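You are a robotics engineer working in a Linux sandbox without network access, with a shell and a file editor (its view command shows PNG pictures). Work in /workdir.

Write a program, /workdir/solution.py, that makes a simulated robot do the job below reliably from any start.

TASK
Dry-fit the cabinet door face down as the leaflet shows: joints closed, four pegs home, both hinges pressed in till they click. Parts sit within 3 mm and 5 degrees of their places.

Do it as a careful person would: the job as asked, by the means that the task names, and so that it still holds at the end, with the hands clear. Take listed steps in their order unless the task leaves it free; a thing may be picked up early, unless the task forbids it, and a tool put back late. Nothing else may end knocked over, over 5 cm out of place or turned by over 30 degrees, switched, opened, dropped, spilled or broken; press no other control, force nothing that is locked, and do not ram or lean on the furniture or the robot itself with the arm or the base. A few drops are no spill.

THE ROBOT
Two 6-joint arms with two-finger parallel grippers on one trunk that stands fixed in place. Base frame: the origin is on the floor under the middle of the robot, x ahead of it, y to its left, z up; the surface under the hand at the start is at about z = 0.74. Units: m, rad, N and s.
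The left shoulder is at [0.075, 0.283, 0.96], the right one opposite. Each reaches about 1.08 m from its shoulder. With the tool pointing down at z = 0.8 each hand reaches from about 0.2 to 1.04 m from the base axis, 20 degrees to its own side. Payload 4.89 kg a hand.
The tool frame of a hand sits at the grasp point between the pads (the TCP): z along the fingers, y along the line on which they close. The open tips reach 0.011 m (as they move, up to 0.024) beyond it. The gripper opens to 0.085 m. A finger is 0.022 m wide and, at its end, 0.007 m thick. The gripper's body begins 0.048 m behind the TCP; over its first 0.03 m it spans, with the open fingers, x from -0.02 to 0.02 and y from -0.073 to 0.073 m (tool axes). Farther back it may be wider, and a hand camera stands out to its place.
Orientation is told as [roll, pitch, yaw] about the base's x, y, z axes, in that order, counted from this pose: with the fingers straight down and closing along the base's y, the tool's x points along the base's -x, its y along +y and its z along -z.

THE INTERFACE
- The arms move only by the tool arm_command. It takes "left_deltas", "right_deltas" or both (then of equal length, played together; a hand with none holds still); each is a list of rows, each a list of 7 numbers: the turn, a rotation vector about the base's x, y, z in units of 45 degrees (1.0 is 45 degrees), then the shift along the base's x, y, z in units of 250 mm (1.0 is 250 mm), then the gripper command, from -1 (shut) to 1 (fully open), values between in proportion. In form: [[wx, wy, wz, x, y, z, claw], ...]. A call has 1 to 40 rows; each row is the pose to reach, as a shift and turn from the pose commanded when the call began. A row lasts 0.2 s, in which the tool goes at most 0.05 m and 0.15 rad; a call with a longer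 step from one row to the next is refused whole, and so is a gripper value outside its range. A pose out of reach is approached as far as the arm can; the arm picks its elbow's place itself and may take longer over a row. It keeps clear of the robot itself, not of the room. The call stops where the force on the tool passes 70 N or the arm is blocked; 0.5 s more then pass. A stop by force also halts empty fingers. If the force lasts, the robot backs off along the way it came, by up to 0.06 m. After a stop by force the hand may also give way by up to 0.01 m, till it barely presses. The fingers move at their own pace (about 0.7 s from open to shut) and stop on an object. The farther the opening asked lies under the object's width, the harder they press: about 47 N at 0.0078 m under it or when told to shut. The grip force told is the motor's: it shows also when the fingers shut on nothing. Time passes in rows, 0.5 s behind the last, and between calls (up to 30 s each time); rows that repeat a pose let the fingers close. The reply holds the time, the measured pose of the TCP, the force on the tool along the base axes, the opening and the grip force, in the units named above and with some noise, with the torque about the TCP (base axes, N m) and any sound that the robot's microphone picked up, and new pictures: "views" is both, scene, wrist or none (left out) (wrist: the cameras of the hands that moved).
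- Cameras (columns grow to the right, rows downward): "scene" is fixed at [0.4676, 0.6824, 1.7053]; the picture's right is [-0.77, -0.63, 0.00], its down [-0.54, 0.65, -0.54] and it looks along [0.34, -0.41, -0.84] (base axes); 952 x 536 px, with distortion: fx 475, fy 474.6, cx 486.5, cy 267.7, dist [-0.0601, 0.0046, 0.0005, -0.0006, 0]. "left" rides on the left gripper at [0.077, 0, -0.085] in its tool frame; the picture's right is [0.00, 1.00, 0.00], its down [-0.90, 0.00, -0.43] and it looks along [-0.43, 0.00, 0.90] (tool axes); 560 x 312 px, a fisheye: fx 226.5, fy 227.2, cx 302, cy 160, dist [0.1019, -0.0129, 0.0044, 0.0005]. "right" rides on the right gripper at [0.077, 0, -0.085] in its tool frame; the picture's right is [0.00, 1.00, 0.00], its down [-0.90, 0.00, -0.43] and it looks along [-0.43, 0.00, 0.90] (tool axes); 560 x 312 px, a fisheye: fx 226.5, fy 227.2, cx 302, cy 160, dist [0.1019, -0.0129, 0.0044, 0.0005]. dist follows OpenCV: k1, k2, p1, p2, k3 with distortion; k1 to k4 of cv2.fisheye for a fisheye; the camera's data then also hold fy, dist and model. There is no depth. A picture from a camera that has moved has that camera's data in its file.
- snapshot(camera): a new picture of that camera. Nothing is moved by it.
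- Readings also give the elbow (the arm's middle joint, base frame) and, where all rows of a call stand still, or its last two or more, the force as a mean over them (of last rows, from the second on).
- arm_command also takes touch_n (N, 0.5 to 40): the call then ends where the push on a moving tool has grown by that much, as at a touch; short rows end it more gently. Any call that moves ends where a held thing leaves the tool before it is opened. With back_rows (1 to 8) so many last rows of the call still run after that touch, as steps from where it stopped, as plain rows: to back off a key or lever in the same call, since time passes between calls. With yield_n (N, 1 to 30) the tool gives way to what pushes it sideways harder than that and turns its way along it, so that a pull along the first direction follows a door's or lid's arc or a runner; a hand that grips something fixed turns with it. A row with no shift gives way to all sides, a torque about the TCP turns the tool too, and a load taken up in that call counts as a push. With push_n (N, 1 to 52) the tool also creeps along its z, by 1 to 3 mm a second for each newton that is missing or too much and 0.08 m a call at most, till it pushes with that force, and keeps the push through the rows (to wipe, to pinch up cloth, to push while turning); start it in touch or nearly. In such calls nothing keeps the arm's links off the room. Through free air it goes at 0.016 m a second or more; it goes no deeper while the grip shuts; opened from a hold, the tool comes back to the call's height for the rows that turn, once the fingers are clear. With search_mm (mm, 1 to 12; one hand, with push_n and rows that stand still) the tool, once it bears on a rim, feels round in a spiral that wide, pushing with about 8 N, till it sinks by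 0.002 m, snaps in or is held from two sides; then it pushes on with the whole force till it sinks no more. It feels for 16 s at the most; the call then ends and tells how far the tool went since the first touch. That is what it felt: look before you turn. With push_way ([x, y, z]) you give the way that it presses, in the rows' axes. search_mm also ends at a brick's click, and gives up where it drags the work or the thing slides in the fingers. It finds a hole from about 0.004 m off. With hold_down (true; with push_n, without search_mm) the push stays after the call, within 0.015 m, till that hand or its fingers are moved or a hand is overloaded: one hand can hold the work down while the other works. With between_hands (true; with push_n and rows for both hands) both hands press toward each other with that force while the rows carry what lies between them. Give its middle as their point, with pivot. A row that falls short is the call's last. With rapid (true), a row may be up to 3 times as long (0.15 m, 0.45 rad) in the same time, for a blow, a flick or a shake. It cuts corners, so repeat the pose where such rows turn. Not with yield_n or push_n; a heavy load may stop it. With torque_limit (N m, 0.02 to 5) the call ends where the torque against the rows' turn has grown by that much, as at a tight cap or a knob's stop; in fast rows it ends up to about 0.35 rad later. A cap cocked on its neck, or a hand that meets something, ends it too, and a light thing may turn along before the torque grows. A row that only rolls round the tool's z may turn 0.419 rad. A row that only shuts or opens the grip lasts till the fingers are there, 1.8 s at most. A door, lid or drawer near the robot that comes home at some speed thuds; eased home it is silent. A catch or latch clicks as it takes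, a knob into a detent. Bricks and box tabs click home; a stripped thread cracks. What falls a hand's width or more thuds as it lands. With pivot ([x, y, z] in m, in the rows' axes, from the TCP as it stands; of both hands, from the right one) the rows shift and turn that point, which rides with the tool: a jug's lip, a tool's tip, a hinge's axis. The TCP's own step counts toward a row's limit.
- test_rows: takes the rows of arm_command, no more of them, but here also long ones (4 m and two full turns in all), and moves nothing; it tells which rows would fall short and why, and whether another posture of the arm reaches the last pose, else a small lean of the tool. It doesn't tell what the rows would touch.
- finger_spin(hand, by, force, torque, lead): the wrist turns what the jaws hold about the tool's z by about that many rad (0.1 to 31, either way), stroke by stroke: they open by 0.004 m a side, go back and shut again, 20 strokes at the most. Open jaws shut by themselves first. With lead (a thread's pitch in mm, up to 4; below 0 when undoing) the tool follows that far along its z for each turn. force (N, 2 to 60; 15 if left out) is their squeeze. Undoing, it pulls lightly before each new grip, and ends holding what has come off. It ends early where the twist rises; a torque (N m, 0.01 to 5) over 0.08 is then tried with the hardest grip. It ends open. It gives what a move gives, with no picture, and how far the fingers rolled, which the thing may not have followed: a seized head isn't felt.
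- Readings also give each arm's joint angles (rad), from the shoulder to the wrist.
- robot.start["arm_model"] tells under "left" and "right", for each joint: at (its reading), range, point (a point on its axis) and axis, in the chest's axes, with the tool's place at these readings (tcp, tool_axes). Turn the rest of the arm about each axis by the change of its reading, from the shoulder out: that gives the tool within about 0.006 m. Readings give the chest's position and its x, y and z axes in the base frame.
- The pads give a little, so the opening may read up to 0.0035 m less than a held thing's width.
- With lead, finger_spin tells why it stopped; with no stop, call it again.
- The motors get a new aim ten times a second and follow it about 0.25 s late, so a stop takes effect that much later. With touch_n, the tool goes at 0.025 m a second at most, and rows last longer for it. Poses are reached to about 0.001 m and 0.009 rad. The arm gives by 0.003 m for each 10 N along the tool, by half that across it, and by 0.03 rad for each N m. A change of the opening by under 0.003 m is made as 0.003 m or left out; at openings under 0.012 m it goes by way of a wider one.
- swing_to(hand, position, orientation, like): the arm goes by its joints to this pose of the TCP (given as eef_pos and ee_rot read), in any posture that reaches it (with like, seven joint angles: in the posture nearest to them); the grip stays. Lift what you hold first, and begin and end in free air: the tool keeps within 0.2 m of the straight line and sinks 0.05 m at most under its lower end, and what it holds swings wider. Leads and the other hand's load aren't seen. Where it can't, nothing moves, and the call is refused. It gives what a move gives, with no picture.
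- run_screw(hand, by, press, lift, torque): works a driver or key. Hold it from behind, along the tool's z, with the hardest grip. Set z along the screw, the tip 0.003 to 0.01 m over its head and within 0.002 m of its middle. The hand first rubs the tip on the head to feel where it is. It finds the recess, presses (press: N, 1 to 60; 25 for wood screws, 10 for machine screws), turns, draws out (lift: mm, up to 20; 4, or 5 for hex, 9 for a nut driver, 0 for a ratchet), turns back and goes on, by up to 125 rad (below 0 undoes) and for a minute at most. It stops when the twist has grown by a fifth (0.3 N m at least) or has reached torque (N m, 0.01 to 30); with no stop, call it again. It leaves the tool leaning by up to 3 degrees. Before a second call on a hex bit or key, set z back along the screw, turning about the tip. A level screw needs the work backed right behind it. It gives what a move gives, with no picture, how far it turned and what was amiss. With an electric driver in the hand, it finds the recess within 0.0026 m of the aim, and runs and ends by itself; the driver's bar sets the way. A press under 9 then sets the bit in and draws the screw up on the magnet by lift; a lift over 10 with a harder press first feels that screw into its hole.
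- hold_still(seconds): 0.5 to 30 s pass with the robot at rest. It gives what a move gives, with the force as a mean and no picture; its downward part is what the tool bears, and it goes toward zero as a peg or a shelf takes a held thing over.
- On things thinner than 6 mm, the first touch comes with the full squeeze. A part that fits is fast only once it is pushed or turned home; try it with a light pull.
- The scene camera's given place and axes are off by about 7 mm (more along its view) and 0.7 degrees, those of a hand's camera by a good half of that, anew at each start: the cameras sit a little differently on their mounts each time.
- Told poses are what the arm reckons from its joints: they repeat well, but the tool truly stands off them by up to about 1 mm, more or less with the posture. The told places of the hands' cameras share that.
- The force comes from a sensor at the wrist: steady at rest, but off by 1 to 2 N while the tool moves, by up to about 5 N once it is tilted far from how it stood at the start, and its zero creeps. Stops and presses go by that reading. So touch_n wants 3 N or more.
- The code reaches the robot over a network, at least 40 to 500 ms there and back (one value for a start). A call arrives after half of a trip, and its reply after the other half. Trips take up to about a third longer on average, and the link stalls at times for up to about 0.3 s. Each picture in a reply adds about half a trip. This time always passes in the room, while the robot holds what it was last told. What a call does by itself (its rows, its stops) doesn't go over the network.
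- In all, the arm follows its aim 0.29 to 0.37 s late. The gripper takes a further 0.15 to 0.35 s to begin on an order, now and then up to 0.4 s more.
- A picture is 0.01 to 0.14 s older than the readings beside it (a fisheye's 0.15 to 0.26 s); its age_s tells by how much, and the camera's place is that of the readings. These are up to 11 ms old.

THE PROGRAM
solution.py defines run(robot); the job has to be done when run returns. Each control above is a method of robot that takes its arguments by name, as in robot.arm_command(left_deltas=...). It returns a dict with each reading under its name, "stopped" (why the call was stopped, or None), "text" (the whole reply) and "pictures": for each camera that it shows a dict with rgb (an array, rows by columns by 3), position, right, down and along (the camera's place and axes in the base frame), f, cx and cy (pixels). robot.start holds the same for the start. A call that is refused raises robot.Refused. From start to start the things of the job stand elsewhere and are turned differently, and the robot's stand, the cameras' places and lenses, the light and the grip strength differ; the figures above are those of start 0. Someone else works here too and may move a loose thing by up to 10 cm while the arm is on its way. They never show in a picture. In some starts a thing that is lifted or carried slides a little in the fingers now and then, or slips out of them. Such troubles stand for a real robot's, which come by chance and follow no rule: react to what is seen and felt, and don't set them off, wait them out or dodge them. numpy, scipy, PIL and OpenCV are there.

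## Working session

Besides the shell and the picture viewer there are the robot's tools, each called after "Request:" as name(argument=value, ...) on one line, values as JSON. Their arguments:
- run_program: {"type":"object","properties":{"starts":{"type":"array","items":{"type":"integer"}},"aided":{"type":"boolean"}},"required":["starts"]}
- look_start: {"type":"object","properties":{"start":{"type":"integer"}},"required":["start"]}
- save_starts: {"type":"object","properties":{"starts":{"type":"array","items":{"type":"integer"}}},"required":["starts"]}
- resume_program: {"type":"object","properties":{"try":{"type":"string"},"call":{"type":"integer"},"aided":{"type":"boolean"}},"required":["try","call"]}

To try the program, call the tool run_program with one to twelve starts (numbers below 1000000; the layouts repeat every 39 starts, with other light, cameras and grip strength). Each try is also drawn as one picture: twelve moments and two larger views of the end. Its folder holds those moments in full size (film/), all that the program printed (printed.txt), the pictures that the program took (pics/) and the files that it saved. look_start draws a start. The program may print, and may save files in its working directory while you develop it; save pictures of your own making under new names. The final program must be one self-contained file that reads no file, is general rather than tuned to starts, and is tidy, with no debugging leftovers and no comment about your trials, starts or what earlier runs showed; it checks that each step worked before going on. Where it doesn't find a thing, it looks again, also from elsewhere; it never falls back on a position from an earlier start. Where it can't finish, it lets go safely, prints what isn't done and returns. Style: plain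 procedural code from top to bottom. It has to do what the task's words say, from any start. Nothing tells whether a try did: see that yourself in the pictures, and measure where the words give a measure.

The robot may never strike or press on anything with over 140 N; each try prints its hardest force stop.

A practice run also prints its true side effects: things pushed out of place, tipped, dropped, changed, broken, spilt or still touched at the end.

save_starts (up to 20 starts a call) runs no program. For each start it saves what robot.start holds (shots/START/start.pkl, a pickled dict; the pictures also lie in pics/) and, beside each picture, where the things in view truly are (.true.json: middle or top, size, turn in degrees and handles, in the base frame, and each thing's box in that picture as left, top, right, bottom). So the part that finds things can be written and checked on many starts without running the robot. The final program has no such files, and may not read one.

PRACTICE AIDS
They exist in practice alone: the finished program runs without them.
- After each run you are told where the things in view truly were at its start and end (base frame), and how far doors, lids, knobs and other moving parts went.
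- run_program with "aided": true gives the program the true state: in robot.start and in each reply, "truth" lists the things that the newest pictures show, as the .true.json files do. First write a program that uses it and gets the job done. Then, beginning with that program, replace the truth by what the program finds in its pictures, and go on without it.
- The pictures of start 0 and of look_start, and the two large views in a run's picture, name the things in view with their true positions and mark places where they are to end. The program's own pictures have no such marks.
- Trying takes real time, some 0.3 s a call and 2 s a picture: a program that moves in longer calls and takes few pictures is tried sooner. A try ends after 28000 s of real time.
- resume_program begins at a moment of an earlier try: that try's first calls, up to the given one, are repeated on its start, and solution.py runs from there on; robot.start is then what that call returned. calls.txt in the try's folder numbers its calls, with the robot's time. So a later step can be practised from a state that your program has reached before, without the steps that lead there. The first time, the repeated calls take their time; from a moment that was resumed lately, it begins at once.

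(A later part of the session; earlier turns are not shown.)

View /workdir/runs/011_start42/film.png

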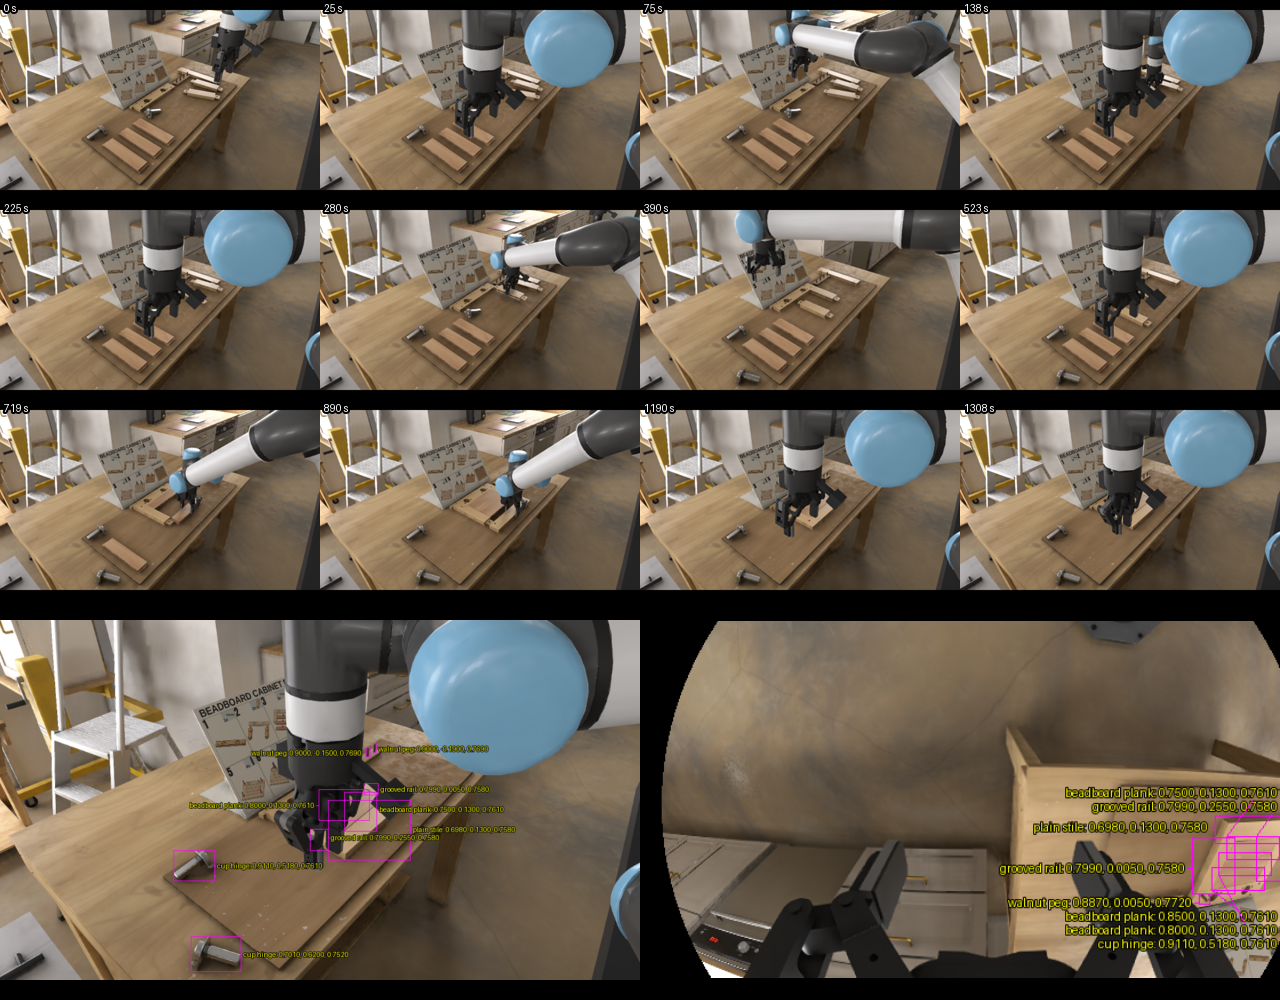

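```bash
cd /workdir; ls; wc -l src/*; cat src/a_base.py src/b_vision.py
```

```text
build.py
dev
pics
runs
shots
solution.py
src
start0
  118 src/a_base.py
  385 src/b_vision.py
   84 src/c_room.py
  136 src/d_motion.py
   93 src/e_plan.py
  157 src/f_find.py
  131 src/g_handle.py
  356 src/h_steps.py
   55 src/z_run.py
 1515 total
"""Dry-fit the beadboard cabinet door: rails, planks, plain stile, pegs, hinges."""
import cv2
import numpy as np
from scipy.spatial.transform import Rotation

X, Y, Z = np.eye(3)
DEG = np.pi / 180
TABLE = 0.74
BOARD = TABLE + 0.009
SIDE = {"left": 1, "right": -1}

# A wooden part's frame lies in the middle of its top face, y along it, the grooved or
# mortised side towards -x. A peg's lies in its middle, z along it. A hinge's lies in its
# middle, z up the arm, x towards the narrow side of the flange.
WOOD = {"hinge stile": (0.150, 0.150, 0.019),  # half length without and with tenons, thickness
        "plain stile": (0.150, 0.150, 0.019),
        "rail": (0.076, 0.104, 0.019),
        "plank": (0.099, 0.107, 0.012)}
COUNT = {"hinge stile": 1, "plain stile": 1, "rail": 2, "plank": 3, "hinge": 2, "peg": 4}
FLANGE = [(-0.0185, -0.030), (-0.0045, -0.031), (0.0185, -0.0155),
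          (0.0185, 0.0155), (-0.0045, 0.031), (-0.0185, 0.030)]
BOXES = {"hinge stile": [((-0.025, -0.15, -0.019), (0.025, 0.15, 0))],
         "plain stile": [((-0.025, -0.15, -0.019), (0.025, 0.15, 0))],
         "rail": [((-0.025, -0.076, -0.019), (0.025, 0.076, 0)),
                  ((-0.015, -0.104, -0.0125), (0.015, 0.104, -0.0065))],
         "plank": [((-0.025, -0.107, -0.012), (0.025, 0.107, 0))],
         "hinge": [((-0.016, -0.016, -0.039), (0.016, 0.016, -0.027)),
                   ((-0.0185, -0.03, -0.027), (0, 0.03, -0.025)),
                   ((0, -0.02, -0.027), (0.0185, 0.02, -0.025)),
                   ((-0.003, -0.009, -0.025), (0.01, 0.009, 0.039))],
         "peg": [((-0.004, -0.004, -0.02), (0.004, 0.004, 0.02))]}

state = {}     # the robot, the openings that its hands were last told, and the place of the door
aims = {}      # the poses that the hands were last told
readings = {}  # the robot's newest readings
parts = []     # the parts found: kind, pose, and whether they are placed in the door


class Trouble(Exception):
    """A step did not go as it should."""


# ---------------------------------------------------------------- geometry

def turn(vector):
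    return Rotation.from_rotvec(vector).as_matrix()


def turn_vector(R):
    return Rotation.from_matrix(R).as_rotvec()


def unit(v):
    return v / (np.linalg.norm(v, axis=-1, keepdims=True) + 1e-12)


def wrap(angle):
    return (angle + np.pi) % (2 * np.pi) - np.pi


def frame(position=(0, 0, 0), yaw=0.0, pitch=0.0, roll=0.0):
    T = np.eye(4)
    T[:3, :3] = Rotation.from_euler("xyz", [roll, pitch, yaw]).as_matrix()
    T[:3, 3] = position
    return T


def inverse(T):
    return np.linalg.inv(T)


def apply(T, points):
    return np.asarray(points) @ T[:3, :3].T + T[:3, 3]


def apply_all(poses, points):
    return points @ poses[..., :3, :3].swapaxes(-1, -2) + poses[..., None, :3, 3]


def dot(a, b):
    return (a * b).sum(-1)


def shifted(T, by):
    return frame(by) @ T


def turned(T, vector):
    T = T.copy()
    T[:3, :3] = turn(vector) @ T[:3, :3]
    return T


def yaw_of(T):
    return np.arctan2(-T[0, 1], T[1, 1])


def lean_of(T):
    return np.arccos(np.clip(T[2, 2], -1, 1))


def flat(T, z):
    return frame([T[0, 3], T[1, 3], z], yaw_of(T))


def lattice(low, high, gap):
    lines = [np.linspace(a, b, int((b - a) / gap) + 2) for a, b in zip(low, high)]
    return np.stack(np.meshgrid(*lines), -1).reshape(-1, len(low))


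def body(kind):
    return np.vstack([lattice(low, high, 0.026) for low, high in BOXES[kind]])


def inside(part, points, margin):
    q = apply(inverse(part["pose"]), points)
    return np.any([((q > np.subtract(low, margin)) & (q < np.add(high, margin))).all(-1)
                   for low, high in BOXES[part["kind"]]], axis=0)

# ---------------------------------------------------------------- cameras

mounts = {}  # for each hand, its camera's true pose as seen from the TCP in the camera's told axes


def camera(view):
    return view["told"] @ mounts[view["hand"]]


def bend(view, angle):
    k, a = view["dist"], angle * angle
    return angle * (1 + a * (k[0] + a * (k[1] + a * (k[2] + a * k[3]))))


def project(view, points):
    q = apply(inverse(camera(view)), points)
    off = np.hypot(q[..., 0], q[..., 1]) + 1e-12
    scale = bend(view, np.minimum(np.arctan2(off, q[..., 2]), 1.6)) / off
    return q[..., :2] * scale[..., None] * view["focus"] + view["centre"]


def rays(view, pixels):
    q = (pixels - view["centre"]) / view["focus"]
    off = np.linalg.norm(q, axis=-1, keepdims=True) + 1e-12
    angles = np.linspace(0, 1.6, 800)
    angle = np.interp(off, bend(view, angles), angles)
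    return np.concatenate([q / off * np.sin(angle), np.cos(angle)], -1) @ camera(view)[:3, :3].T


def sample(image, pixels, how=cv2.INTER_LINEAR):
    pixels = pixels.astype(np.float32)
    return cv2.remap(image, pixels[..., 0], pixels[..., 1], how)


def fingertip(opening):
    """How far the fingertips stand out beyond the TCP."""
    return np.sqrt(0.0575 ** 2 - (opening / 2 - 0.0055) ** 2) - 0.033


def make_view(hand, picture, tool, opening):
    """A picture with its camera, and for each pixel how far it is from fingers and rim."""
    told = tool.copy()
    axes = np.array([picture["right"], picture["down"], picture["along"]]).T
    told[:3, :3] = Rotation.from_matrix(axes).as_matrix()
    mounts.setdefault(hand, frame(apply(inverse(told), picture["position"])))
    view = {"hand": hand, "told": told, "tool": tool, "dist": picture["dist"],
            "focus": np.array([picture["f"], picture["fy"]]),
            "centre": np.array([picture["cx"], picture["cy"]]),
            "image": cv2.GaussianBlur(picture["rgb"].astype(np.float32), (0, 0), 0.6)}
    free = np.zeros(view["image"].shape[:2], np.uint8)
    cv2.circle(free, tuple(int(c) for c in view["centre"]), 278, 1, -1)
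    free[:1], free[:, -1:], free[-10:] = 0, 0, 0
    inner, tip = opening / 2, fingertip(opening)
    pad = [(0.011, inner, tip), (0.011, inner + 0.008, tip),
           (0.011, inner, tip - 0.04), (0.011, inner + 0.017, tip - 0.04)]
    links = [(0.018, inner - 0.004, tip - 0.038), (0.018, inner + 0.032, tip - 0.044),
             (0.02, 0.003, -0.07), (0.02, 0.064, -0.07)]
    for side in (-1, 1):
        for shape in (pad, links):
            corners = [(sx * x, side * y, z) for x, y, z in shape for sx in (-1, 1)]
            hull = cv2.convexHull(project(view, apply(tool, corners)).astype(np.int32))
            cv2.fillConvexPoly(free, hull, 0)
    view["room"] = cv2.distanceTransform(free, cv2.DIST_L2, 3)
    return view


def greyness(rgb, wood):
    """Blue in excess of what wood of the given colour has; steel stands out in it."""
    return rgb[..., 2] - rgb[..., 0] * wood[..., 2] / (wood[..., 0] + 1)


# ---------------------------------------------------------------- outlines of the parts
# A row holds a point of an edge, the normal of its face, and the way out of that face.

def edge(a, b, normal, count):
    a, b = np.array(a, float), np.array(b, float)
    steps = (np.arange(count)[:, None] + 1) / (count + 1)
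    tail = np.r_[normal, np.cross(unit(b - a), normal)]
    return np.hstack([a + steps * (b - a), np.tile(tail, (count, 1))])


def ring(corners, normal, counts):
    """The edges of a face whose corners run anticlockwise about its normal."""
    ends = zip(corners, np.roll(corners, -1, axis=0), counts)
    return np.vstack([edge(a, b, normal, n) for a, b, n in ends])


def oblong(x0, x1, y0, y1, z, counts):
    return ring([(x0, y0, z), (x1, y0, z), (x1, y1, z), (x0, y1, z)], Z, counts)


def hole(x, y, z, radius, count):
    angle = np.arange(count) * 2 * np.pi / count
    out = np.c_[np.cos(angle), np.sin(angle), 0 * angle]
    return np.hstack([[x, y, z] + radius * out, np.tile(Z, (count, 1)), -out])


def make_outlines():
    stile = [oblong(-0.025, 0.025, -0.15, 0.15, 0, (12, 28, 12, 28))]
    stile += [hole(-0.013, s * 0.125, 0, 0.0038, 10) for s in (-1, 1)]
    bores = [hole(0.0025, s * 0.07, 0, 0.0173, 20) for s in (-1, 1)]
    bores += [hole(-0.007, y, 0, 0.0038, 6) for y in (-0.0925, -0.0475, 0.0475, 0.0925)]
    rail = [oblong(-0.025, 0.025, -0.076, 0.076, 0, (12, 24, 12, 24))]
    rail += [oblong(-0.015, 0.015, 0.078, 0.104, -0.0065, (0, 4, 0, 4)),
             oblong(-0.015, 0.015, -0.104, -0.078, -0.0065, (0, 4, 0, 4))]
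    rail += [hole(0, s * 0.088, -0.0065, 0.0042, 8) for s in (-1, 1)]
    plank = [oblong(-0.025, 0.025, -0.099, 0.099, 0, (16, 24, 16, 24))]
    back = [(0.0095, -0.009, -0.018), (0.0095, 0.009, -0.018),
            (0.0095, 0.009, 0.039), (0.0095, -0.009, 0.039)]
    hinge = [ring(back, X, (4, 16, 8, 16)),
             ring([(x, y, -0.025) for x, y in FLANGE], Z, (5, 10, 4, 10, 5, 16)),
             oblong(-0.0025, 0.0095, -0.0087, 0.0087, 0.039, (4, 4, 4, 4))]
    pads = []  # of the open hand, in the tool's frame
    for s in (-1, 1):
        a, b, c, d = [(0.0097, s * 0.049, 0.009), (0.0097, s * 0.042, 0.009),
                      (-0.0095, s * 0.042, 0.009), (-0.0095, s * 0.042, -0.028)]
        for start, end, normal in ((b, a, X), (c, b, -s * Y), (d, c, -s * Y)):
            pads.append(edge(*(start, end)[::-s], normal, 8))
    return {"hinge stile": np.vstack(stile + bores), "plain stile": np.vstack(stile), "pads": np.vstack(pads),
            "rail": np.vstack(rail), "plank": np.vstack(plank), "hinge": np.vstack(hinge)}


OUTLINES = make_outlines()


def peg_outline(eye):
    """A peg's two flanks and two ends as they stand out for an eye in the peg's frame."""
    front = unit(eye * [1, 1, 0])
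    side = np.cross(Z, front)
    rows = [edge(s * (0.004 * side - 0.019 * Z), s * (0.004 * side + 0.019 * Z), front, 10) for s in (-1, 1)]
    for end in (-1, 1):
        away = front * (-1 if eye[2] * end > 0.02 else 1)
        for angle in np.linspace(-0.8, 0.8, 6):
            out = away * np.cos(angle) + side * np.sin(angle)
            rows.append([np.r_[0.0036 * out + end * 0.0196 * Z, unit(out + end * Z * (away @ front)), unit(out - end * Z * (away @ front))]])
    return np.vstack(rows)


def outline(part, view):
    """The points of a part's outline that the view shows, their edges' ways and their ways out."""
    T = view["tool"] if part["kind"] == "pads" else part["pose"]
    eye = apply(inverse(T), camera(view)[:3, 3])
    rows = peg_outline(eye) if part["kind"] == "peg" else OUTLINES[part["kind"]]
    shown = (unit(eye - rows[:, :3]) * rows[:, 3:6]).sum(1) > 0.25
    if part["kind"] == "hinge":  # only steel that faces upwards looks grey
        shown &= rows[:, 3:6] @ T[2, :3] > 0.7
    if part["kind"] != "pads":
        shown &= sample(view["room"], project(view, apply(T, rows[:, :3]))[None])[0] > 4
    for other in parts if part.get("placed") and part["kind"] in WOOD else []:
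        if other is not part and other["placed"]:  # joints hide edges
            shown &= ~inside(other, apply(T, rows[:, :3]), 0.002 if other["kind"] in WOOD else 0.005)
    normal, out = rows[shown, 3:6] @ T[:3, :3].T, rows[shown, 6:] @ T[:3, :3].T
    return apply(T, rows[shown, :3]), np.cross(normal, out), out


# ---------------------------------------------------------------- fitting outlines to pictures

def find_edges(part, view, reach):
    """For each point of the outline in view, the nearest clear edge within reach (pixels)."""
    point, along, out = outline(part, view)
    if not len(point):
        return None
    pixel = project(view, point)
    tangent = unit(project(view, point + 1e-4 * along) - pixel)
    across = tangent[:, ::-1] * [1, -1]
    across *= np.sign(((project(view, point + 1e-4 * out) - pixel) * across).sum(1))[:, None]
    steps = np.arange(-reach - 1, reach + 1.01, 0.25)
    line = pixel[:, None] + steps[:, None] * across[:, None]
    profile = np.mean([sample(view["image"], line + k * tangent[:, None], cv2.INTER_CUBIC)
                       for k in (-1, 0, 1)], axis=0)
    drop = (profile[:, :-4] - profile[:, 4:]) / (profile.mean((1, 2))[:, None, None] + 25)
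    if part["kind"] == "hinge":
        around = sample(view["image"], (pixel + 7 * across)[None])[0]
        slope = 2.5 * greyness(drop, np.median(around, axis=0))
    else:
        expected = (drop.sum(2) > 0) == (part["kind"] in WOOD)  # wood is light, pegs and pads are dark
        slope = np.linalg.norm(drop, axis=2) * np.where(expected, 1, 0.5)
    steps = steps[2:-2]
    peaks = (slope[:, 1:-1] >= slope[:, 2:]) & (slope[:, 1:-1] > slope[:, :-2])
    merit = peaks * slope[:, 1:-1] * np.exp(-0.5 * (steps[1:-1] / (0.6 * reach)) ** 2)
    row, best = np.arange(len(point)), merit.argmax(1) + 1
    before, peak, after = (slope[row, best + k] for k in (-1, 0, 1))
    offset = steps[best] + 0.25 * np.clip((after - before) / (4 * peak - 2 * before - 2 * after + 1e-9), -1, 1)
    found = pixel + offset[:, None] * across
    plane = unit(np.cross(rays(view, found - tangent), rays(view, found + tangent)))
    return point, plane, np.clip(peak / 0.1, 0, 1) * (merit.max(1) > 0.015), offset


def agreement(part, views):
    """The share of a part's outline that the views confirm, and the number of points judged."""
    found = [f for f in (find_edges(part, view, 3) for view in views) if f]
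    good = np.concatenate([[0]] + [f[2] * (abs(f[3]) < 1.2) for f in found])
    return good.mean(), len(good) - 1


def fit(group, views, reaches=(5, 3, 2, 1.5), give=0.0003, calibrate=False):
    """Move the parts till their outlines lie on the edges seen. Their height and lean stay
    within about give (m); with calibrate the mount of the views' camera is fitted as well."""
    first = [part["pose"].copy() for part in group]
    size = 6 * len(group) + 6
    stiff = 1 / np.array([0.02, 0.02, give, 12 * give, 12 * give, 0.3]) ** 2
    for reach in np.repeat(reaches, 2):
        H, g = np.zeros((size, size)), np.zeros(size)
        for i, part in enumerate(group):
            T, own = part["pose"], np.arange(6 * i, 6 * i + 6)
            H[own, own] += 1e16 if part["kind"] == "pads" else stiff
            g[own] += stiff * np.r_[T[:3, 3] - first[i][:3, 3], turn_vector(T[:3, :3] @ first[i][:3, :3].T)]
            for view in views:
                found = find_edges(part, view, reach)
                if not found:
                    continue
                point, plane, strength, offset = found
                C = camera(view)
                ray = point - C[:3, 3]
                pull = plane * view["focus"][0] / np.linalg.norm(ray, axis=1)[:, None]
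                J = np.hstack([pull, np.cross(point - T[:3, 3], pull),
                               -pull @ C[:3, :3], -np.cross(ray, pull) @ C[:3, :3]])
                weight = strength / (1 + (offset / (0.3 * reach)) ** 2)
                index = np.r_[own, size - 6:size]
                H[np.ix_(index, index)] += J.T @ (J * weight[:, None])
                g[index] += J.T @ (weight * (pull * ray).sum(1))
        H[-6:, -6:] += np.eye(6) * (1e4 if calibrate else 1e16)
        step = -np.linalg.solve(H, g).reshape(-1, 6)
        for part, s in zip(group, step):
            part["pose"] = turned(shifted(part["pose"], s[:3]), s[3:])
        if calibrate:
            mounts[views[0]["hand"]] = mounts[views[0]["hand"]] @ frame(step[-1, :3], *step[-1, :2:-1])


# ---------------------------------------------------------------- finding parts from above

CELL = 0.002
REST = {kind: [frame([0, 0, WOOD[kind][2]])] for kind in WOOD}  # how parts lie on a level top
REST["hinge"] = [frame([0, 0, 0.012], 0, -104 * DEG), frame([0, 0, 0.039])]
REST["peg"] = [frame([0, 0, 0.02])]


def mosaic(views, low, high, level):
    """The views laid onto a level: rows along x, columns along y."""
    x, y = np.meshgrid(*(np.arange(a, b, CELL) for a, b in zip(low, high)), indexing="ij")
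    points = np.dstack([x, y, np.full_like(x, level)])
    total = 0
    for view in views:
        pixels = project(view, points)
        far = np.linalg.norm(points - camera(view)[:3, 3], axis=2)
        weight = np.clip(sample(view["room"], pixels) / 15 - 0.4, 0, 1) ** 2 * (0.35 / far) ** 12
        total = total + np.dstack([sample(view["image"], pixels), np.ones_like(x)]) * weight[..., None]
    total = total + 1e-5 * cv2.GaussianBlur(total, (0, 0), 8) + 1e-9 * total.mean((0, 1)) + 1e-20  # fills what is unseen
    return (total[..., :3] / total[..., 3:]).astype(np.float32)


def patch(image, x, y, half_x, half_y):
    """At each cell, the mean over an oblong that lies at (x, y) from it."""
    size = (2 * round(half_y / CELL) + 1, 2 * round(half_x / CELL) + 1)
    return np.roll(cv2.blur(image, size), (-round(x / CELL), -round(y / CELL)), (0, 1))


def likeness(kind, light, grey):
    """How much each cell looks like the middle of an unturned part of this kind."""
    if kind in WOOD:
        half = WOOD[kind][0]
        drops = [patch(light, s * 0.02, t * half / 2, 0.002, half / 2 - 0.004)
                 - patch(light, s * 0.03, t * half / 2, 0.002, half / 2 - 0.004)
                 for s in (-1, 1) for t in (-1, 1)]
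        for t in (-1, 1):
            if kind == "rail":
                drops.append(patch(light, 0, t * 0.096, 0.01, 0.004) - patch(light, 0, t * 0.112, 0.01, 0.002))
                drops += [patch(light, s * 0.02, t * 0.07, 0.002, 0.002)
                          - patch(light, s * 0.022, t * 0.086, 0.002, 0.006) for s in (-1, 1)]
            else:
                drops.append(patch(light, 0, t * (half - 0.006), 0.018, 0.002)
                             - patch(light, 0, t * (half + 0.008), 0.018, 0.004))
            if kind == "hinge stile":
                drops.append(patch(light, 0, t * 0.03, 0.014, 0.01) - patch(light, 0.002, t * 0.07, 0.01, 0.01))
    elif kind == "standing hinge":
        drops = [patch(grey, -0.011, s * 0.02, 0.004, 0.004) - patch(grey, x, s * y, 0.002, 0.004)
                 for s in (-1, 1) for x, y in ((-0.026, 0.02), (-0.011, 0.04), (0.016, 0.03))]
        drops.append(patch(grey, 0.006, 0, 0.008, 0.012) - patch(grey, -0.026, 0, 0.002, 0.02))
    else:
        arm = [patch(grey, x, 0, 0.01, 0.004) - patch(grey, x, s * 0.016, 0.01, 0.002)
               for x in (-0.028, -0.004) for s in (-1, 1)]
        drops = arm + [patch(grey, -0.03, 0, 0.004, 0.004) - patch(grey, -0.05, 0, 0.004, 0.006),
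                       patch(grey, 0.03, 0, 0.004, 0.012) - patch(grey, 0.052, 0, 0.002, 0.012)]
        drops += [patch(grey, 0.028, s * 0.014, 0.004, 0.004) - patch(grey, -0.01, s * 0.02, 0.01, 0.004) for s in (-1, 1)]
    drops = np.tanh(np.array(drops) / 0.2)
    return 0.7 * drops.mean(0) + 0.3 * drops.min(0)


def summits(score, yaw, low):
    """The places (x, y, yaw) where a score peaks, best first."""
    i, j = np.nonzero((score == cv2.dilate(score, np.ones((15, 15)))) & (score > 0.2))
    return np.c_[low[0] + i * CELL, low[1] + j * CELL, yaw[i, j]][np.argsort(-score[i, j])]


def spot(kinds, views, low, high):
    """For each kind, the likeliest places in an area."""
    rgb = mosaic(views, low, high, BOARD + 0.016) + 8
    light = np.log(rgb.mean(2))
    blue = np.log(rgb[..., 2] / rgb[..., 0])
    rows, columns = light.shape
    side = int(np.hypot(rows, columns)) + 2
    best = {kind: np.full((2, rows, columns), -1.0) for kind in kinds}
    for degrees in range(0, 180, 3):
        M = cv2.getRotationMatrix2D((columns / 2, rows / 2), -degrees, 1)
        M[:, 2] += (side - columns) / 2, (side - rows) / 2
        turned = [cv2.warpAffine(image, M, (side, side), borderMode=cv2.BORDER_REPLICATE) for image in (light, blue)]
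        for kind in kinds:
            for flip in (1,) if kind in WOOD else (1, -1):
                score = likeness(kind, *(image[::flip, ::flip] for image in turned))[::flip, ::flip]
                score = cv2.warpAffine(score, M, (columns, rows), flags=cv2.WARP_INVERSE_MAP)
                best[kind][1][score > best[kind][0]] = (degrees + 90 - 90 * flip) * DEG
                best[kind][0] = np.maximum(best[kind][0], score)
    return {kind: summits(score, yaw, low) for kind, (score, yaw) in best.items()}


def spot_pegs(views, low, high):
    """Places that look dark at all the heights of a standing peg."""
    darkness = []
    for level in (0.02, 0.028, 0.036):
        green = np.log(mosaic(views, low, high, BOARD + level)[..., 1] + 8)
        darkness.append(patch(green, 0, 0, 0.012, 0.012) - patch(green, 0, 0, 0.002, 0.002))
    return summits(2 * np.min(darkness, axis=0), 0 * green, low)


def guesses(shape, x, y, yaw):
    """Poses that a part spotted at this place may have."""
    if shape in WOOD:
        top = BOARD + WOOD[shape][2]
        leans = [(0, 0), (12, 0), (-12, 0), (0, 4), (0, -4)]
        flips = (0, np.pi) if "stile" in shape else (0,)
        return [frame([x, y, top], yaw + flip, a * DEG, b * DEG) for a, b in leans for flip in flips]
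    if shape == "peg":
        return [frame([x, y, BOARD + 0.02])]
    if shape == "standing hinge":
        return [frame([x, y, BOARD + 0.039], yaw + a * DEG) for a in (0, -20, 20, 180)]
    return [frame([x, y, BOARD + z], yaw, -a * DEG) for z, a in ((0.012, 104), (0.007, 96), (0.008, 112))]


def nearest_views(views, point, count):
    usable = [v for v in views if sample(v["room"], project(v, point[None])[None])[0, 0] > 15]
    return sorted(usable, key=lambda v: np.linalg.norm(camera(v)[:3, 3] - point))[:count]


def resting(kind, pose):
    """The pose of lying level or standing upright on the board or the table, if this one is near it."""
    z = floor(pose[:3, 3]) + REST[kind][-1][2, 3]
    if lean_of(pose) < (2 if kind in WOOD else 8) * DEG and abs(pose[2, 3] - z) < 0.003:
        return flat(pose, z)


def recognise(kind, poses, views):
    """The best fit of a part that begins at one of the poses, with its agreement."""
    found = []
    for pose in poses:
        near = nearest_views(views, pose[:3, 3], 4)
        part = {"kind": kind, "placed": False, "pose": pose}
        fit([part], near, (5, 3), give=0.001)
        fit([part], near, (3, 2, 1.5), give=0.0003 if kind == "peg" else 0.01)
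        found.append(dict(part, score=agreement(part, near)[0], level=False))
        for start in (part["pose"], pose):
            part["pose"] = resting(kind, start)
            if part["pose"] is not None:
                fit([part], near, give=1e-5)
                found.append(dict(part, score=agreement(part, near)[0], level=True))
                break
    return max(found, key=lambda part: part["score"] + (0.05 if kind in WOOD else 0.12) * part["level"])


def groove_evidence(rail, views):
    """Above zero where the views show the dark groove on the side that the rail's pose says."""
    votes = [0]
    for view in views:
        eye = apply(inverse(rail["pose"]), camera(view)[:3, 3])
        side = np.sign(eye[0])
        y, z = np.meshgrid(np.linspace(-0.06, 0.06, 25), np.linspace(-0.003, -0.016, 14))
        pixels = project(view, apply(rail["pose"], np.dstack([0 * y + side * 0.025, y, z])))
        seen = (sample(view["room"], pixels) > 3).all(0)
        if abs(eye[0]) > 0.05 and seen.sum() > 8:
            light = np.log(sample(view["image"], pixels, cv2.INTER_CUBIC)[:, seen].mean((1, 2)) + 8)
            dip = min(light[:4].max(), light[-4:].max()) - light[4:10].min()
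            along = unit(pixels[0, -1] - pixels[0, 0])
            size = abs((pixels[0, 12] - pixels[-1, 12]) @ [along[1], -along[0]])
            votes.append(-side * min(dip - 0.06, 0.2) * np.clip(size - 4, 0, 3))
    return sum(votes)
```

```bash
cd /workdir; cat src/c_room.py src/d_motion.py
```

```text
# ---------------------------------------------------------------- reach and free room

DOWN = np.diag([-1.0, 1, -1, 1])  # the tool's axes when it points straight down
CORNER, SHAPE = np.array([0.45, -0.7]), (400, 825)
LEVELS = TABLE + np.r_[np.arange(0, 0.1, 0.004), np.arange(0.1, 0.31, 0.015)]


def backed(T, by):
    return T @ frame([0, 0, -by])


def posture(hand, tools):
    """For poses of the tool: the arm's stretch and heading, the last joint's angle, and
    points along the underside of the wrist's housing."""
    x, z = tools[..., :3, 0], tools[..., :3, 2]
    wrist = tools[..., :3, 3] - 0.242 * z
    out = wrist - [0.06, 0.42 * SIDE[hand], 0.96]
    swerve = np.arcsin(np.minimum(1, 0.134 / np.hypot(out[..., 0], out[..., 1])))
    heading = np.arctan2(out[..., 1], out[..., 0]) + SIDE[hand] * swerve
    across = np.stack([-np.sin(heading), np.cos(heading), 0 * heading], -1)
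    link = unit(np.cross(z, across))
    arm = out - 0.1 * link
    stretch = np.sqrt(dot(arm, arm) - dot(arm, across) ** 2)
    roll = np.arctan2(dot(np.cross(link, x), z), -dot(x, link))
    housing = [wrist - 0.1 * link - 0.06 * Z + SIDE[hand] * s * across for s in (-0.05, 0, 0.05, 0.1, 0.15, 0.2)]
    return stretch, heading, roll, np.stack(housing, -2)


def hand_points(opening):
    """Points on the fingers, the camera and the wrist, in the tool's frame."""
    inner, tip = opening / 2, fingertip(max(0, opening - 0.012))
    fingers = [(0.011, inner, tip), (0.011, inner + 0.008, tip), (0.011, inner + 0.012, tip - 0.018),
               (0.011, inner + 0.017, tip - 0.036), (0.019, inner + 0.032, tip - 0.044), (0.02, 0.07, -0.06)]
    points = [(s * x, t * y, z) for x, y, z in fingers for s in (-1, 0, 1) for t in (-1, 1)]
    points += [(x, y, z) for x in (0.06, 0.095) for y in (-0.025, 0, 0.025) for z in (-0.078, -0.12)]
    for radius, z in ((0.042, -0.08), (0.048, -0.13), (0.062, -0.19), (0.066, -0.25)):
        points += [(radius * np.cos(a), radius * np.sin(a), z) for a in np.arange(12) * 30 * DEG]
    return np.array(points)


def floor(points):
    """The height of the board or the table under the points."""
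    x, y, _ = np.moveaxis(apply(inverse(state["place"]), points), -1, 0)
    table = np.where((x > -0.33) & (abs(y) < 0.6), TABLE, 0)
    return np.where((x > -0.3) & (x < 0.05) & (abs(y) < 0.44), BOARD, table)


def fixtures():
    """The fence, the leaflet that leans back behind it, and the pegs' holder, as posed boxes."""
    fence = (0.025, -0.156, -0.02), (0.045, 0.156, -0.005)
    steps = [((0.064 + 0.008 * k, -0.212, -0.03), (0.27, 0.212, -0.012 + 0.0165 * k)) for k in range(17)]
    holder = (-0.018, -0.022, -0.02), (0.018, 0.022, -0.005)
    return ([(state["place"], fence)] + [(state["leaflet"], box) for box in steps]
            + [(T, holder) for T in state["holder"]])


def room_map(without=None, more=()):
    """For each level and cell, the distance across to the nearest thing that stands higher."""
    boxes = [(part["pose"], box) for part in parts if part is not without for box in BOXES[part["kind"]]]
    solids = [apply(T, lattice(*box, 1)) for T, box in boxes + fixtures() + list(more)]
    top = np.zeros(SHAPE, np.float32)
    for corners in sorted(solids, key=lambda c: c[:, 2].max()):
        cells = np.rint((corners[:, :2] - CORNER) / CELL).astype(np.int32)
        cv2.fillConvexPoly(top, cv2.convexHull(cells[:, ::-1].copy()), corners[:, 2].max())
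    return CELL * np.array([cv2.distanceTransform(np.uint8(top < z), cv2.DIST_L2, 3) for z in LEVELS])


def clearance(room, points):
    """The least distance of each set of points from the things in the room."""
    cell = np.clip(np.rint((points[..., :2] - CORNER) / CELL).astype(int), 0, np.subtract(SHAPE, 1))
    level = np.maximum(0, np.searchsorted(LEVELS, points[..., 2]) - 1)
    return room[level, cell[..., 0], cell[..., 1]].min(-1)


def strain(hand, tools, room, points):
    """How awkward poses of the tool are: 0 if free and easy, infinite if blocked or out of reach."""
    stretch, _, roll, housing = posture(hand, tools)
    points = np.concatenate([apply_all(tools, points), housing], -2)
    gap = clearance(room, points)
    above = ((points[..., 2] - floor(points)).min(-1) > 0.0005) & (tools[..., 2, 2] < -0.55)
    cost = (np.maximum(0, 0.014 - gap) / 0.006) ** 2 + (np.maximum(0, stretch - 0.76) / 0.035) ** 2
    return np.where((gap > 0) & above & (stretch < 0.803) & (abs(roll) < 2.85), cost, np.inf)


# ---------------------------------------------------------------- moving the arms

def tool(hand):
    return frame(readings[hand + "_eef_pos"], *readings[hand + "_ee_rot"][::-1]) @ DOWN


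def force(hand):
    return np.array(readings[hand + "_contact_force"])


def miss(hand, goal):
    """How far the tool is from a pose, a turn counted on a lever of 0.1 m."""
    off = inverse(goal) @ tool(hand)
    return max(np.linalg.norm(off[:3, 3]), 0.1 * np.linalg.norm(turn_vector(off[:3, :3])))


def between(hand, start, goal, step=0.045):
    """Poses from start to goal; the tool turns about the vertical the way that the wrist allows."""
    ends = []
    for T in (start, goal):
        lean = unit(np.cross(-Z, T[:3, 2])) * np.arccos(np.clip(-T[2, 2], -1, 1))
        x, heading = -turn(-lean) @ T[:3, 0], posture(hand, T)[1]
        ends.append(np.r_[T[:3, 3], lean[:2], heading + wrap(np.arctan2(x[1], x[0]) - heading)])
    way = ends[1] - ends[0]
    count = int(max(np.linalg.norm(way[:3]) / step, np.linalg.norm(way[3:]) / 0.13)) + 1
    return [turned(frame(s[:3], s[5]) @ DOWN, [s[3], s[4], 0]) for s in np.linspace(*ends, count + 1)[1:]]


def follow(hand, poses, **options):
    """Lead the tool through the poses. Tells whether it was stopped on the way."""
    claw = 2 * state[hand] / 0.085 - 1
    while poses:
        start = aims[hand]
        turns = [turn_vector(T[:3, :3] @ start[:3, :3].T) for T in poses[:40]]
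        count = next((i for i, t in enumerate(turns) if np.linalg.norm(t) > 2.5), len(turns))
        rows = [[*t / (45 * DEG), *(T[:3, 3] - start[:3, 3]) / 0.25, claw] for t, T in zip(turns[:count], poses)]
        reply = state["robot"].arm_command(**{hand + "_deltas": rows}, **options)
        readings.update(reply)
        state["sounds"] += str(reply.get("heard", ""))
        aims[hand] = tool(hand) if reply["stopped"] else poses[count - 1]
        trace(hand, reply, len(rows), options)  # DBG
        if reply["stopped"]:
            return True
        poses = poses[count:]
    return False


def move(hand, goal, step=0.045, **options):
    return follow(hand, between(hand, aims[hand], goal, step), **options)


def nudge(hand, shift, step=0.045, **options):
    return move(hand, shifted(aims[hand], shift), step, **options)


def line_up(hand, goal, point):
    """Correct the tool's pose till a point that it holds (tool axes) is where it would be at goal."""
    for _ in range(3):
        twist = turn_vector(goal[:3, :3] @ tool(hand)[:3, :3].T)
        twist *= abs(twist) > 0.0055  # the wrist turns in steps of half a degree
        off = apply(goal, point) - apply(turned(tool(hand), twist), point)
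        log("line up", (off * 1000).round(1), (twist * 1000).round())  # DBG
        if twist.any() or np.linalg.norm(off) > 0.0004:
            move(hand, shifted(turned(aims[hand], twist), 0.7 * off))
        else:
            break


def grip(hand, opening):
    state[hand] = opening
    follow(hand, [aims[hand]] * 2)


def sweep(hand, stops):
    """Go through free air by way of some poses, and come to rest at the last."""
    poses = [T for a, b in zip([aims[hand]] + stops, stops) if not np.allclose(a, b) for T in between(hand, a, b)]
    if follow(hand, poses + [stops[-1]] * 2):
        raise Trouble("the %s hand was stopped on its way" % hand)
    if miss(hand, stops[-1]) > 0.0015:
        aims[hand] = tool(hand)
        move(hand, stops[-1])
    if miss(hand, stops[-1]) > 0.004:
        aims[hand] = tool(hand)
        raise Trouble("the %s hand did not get where it was sent" % hand)


def fly(hand, goal):
    """Rise above everything on the table and go straight to a pose up there."""
    sweep(hand, [shifted(aims[hand], max(0, 0.98 - aims[hand][2, 3]) * Z), goal])


def park(hand):
    fly(hand, frame([0.52, 0.55 * SIDE[hand], 1.06]) @ DOWN)


def use(hand):
    """Get the other hand out of the way."""
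    if state["working"] not in (hand, None):
        park(state["working"])
    state["working"] = hand


def travel(hand, goal, load=None):
    """Bring the tool to a pose in free air by the lowest way that keeps clear of everything."""
    use(hand)
    start, room = aims[hand], room_map(load)
    points = hand_points(max(state[hand], readings[hand + "_width"]))
    if load:
        points = np.vstack([points, apply(inverse(load["grasp"]), body(load["kind"]))])
    routes = []
    for lift in (0, 0.02, 0.045, 0.08, 0.14):
        for pull in (0, 0.07, 0.16):
            height = min(max(start[2, 3], goal[2, 3]), 0.86) + lift
            ups = [shifted(T, max(0, height - T[2, 3]) * Z) for T in (start, goal)]
            stops = [start, ups[0], shifted(ups[0], -pull * X), shifted(ups[1], -pull * X), ups[1], goal]
            legs = [(a, b) for a, b in zip(stops, stops[1:]) if not np.allclose(a, b)] or [(goal, goal)]
            path = np.array([start] + [T for a, b in legs for T in between(hand, a, b, 0.015)])
            stretch, _, roll, housing = posture(hand, path)
            swept = np.concatenate([apply_all(path, points), housing], -2)
            across = swept[path[:, 2, 3] > height - 0.001] - 0.008 * Z
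            gap = clearance(room, across).min() if across[..., 2].min() > BOARD else 0
            cost = 200 * max(0, 0.015 - gap) + 2 * (clearance(room, swept).min() <= 0) + 3 * lift + pull
            routes.append((cost + 100 * max(0, stretch.max() - 0.805) + 5 * (abs(roll).max() > 3), stops[1:]))
        if min(cost for cost, _ in routes) < 3 * lift + 0.1:
            break
    cost, stops = min(routes, key=lambda route: route[0])
    if cost > 0.7: log("awkward travel", hand, start[:3, 3], goal[:3, 3], round(cost, 2))  # DBG
    sweep(hand, stops)


def picture(hand):
    shot = state["robot"].snapshot(camera=hand)["pictures"][hand]
    keep(hand, shot)  # DBG
    return make_view(hand, shot, tool(hand), readings[hand + "_width"])
```

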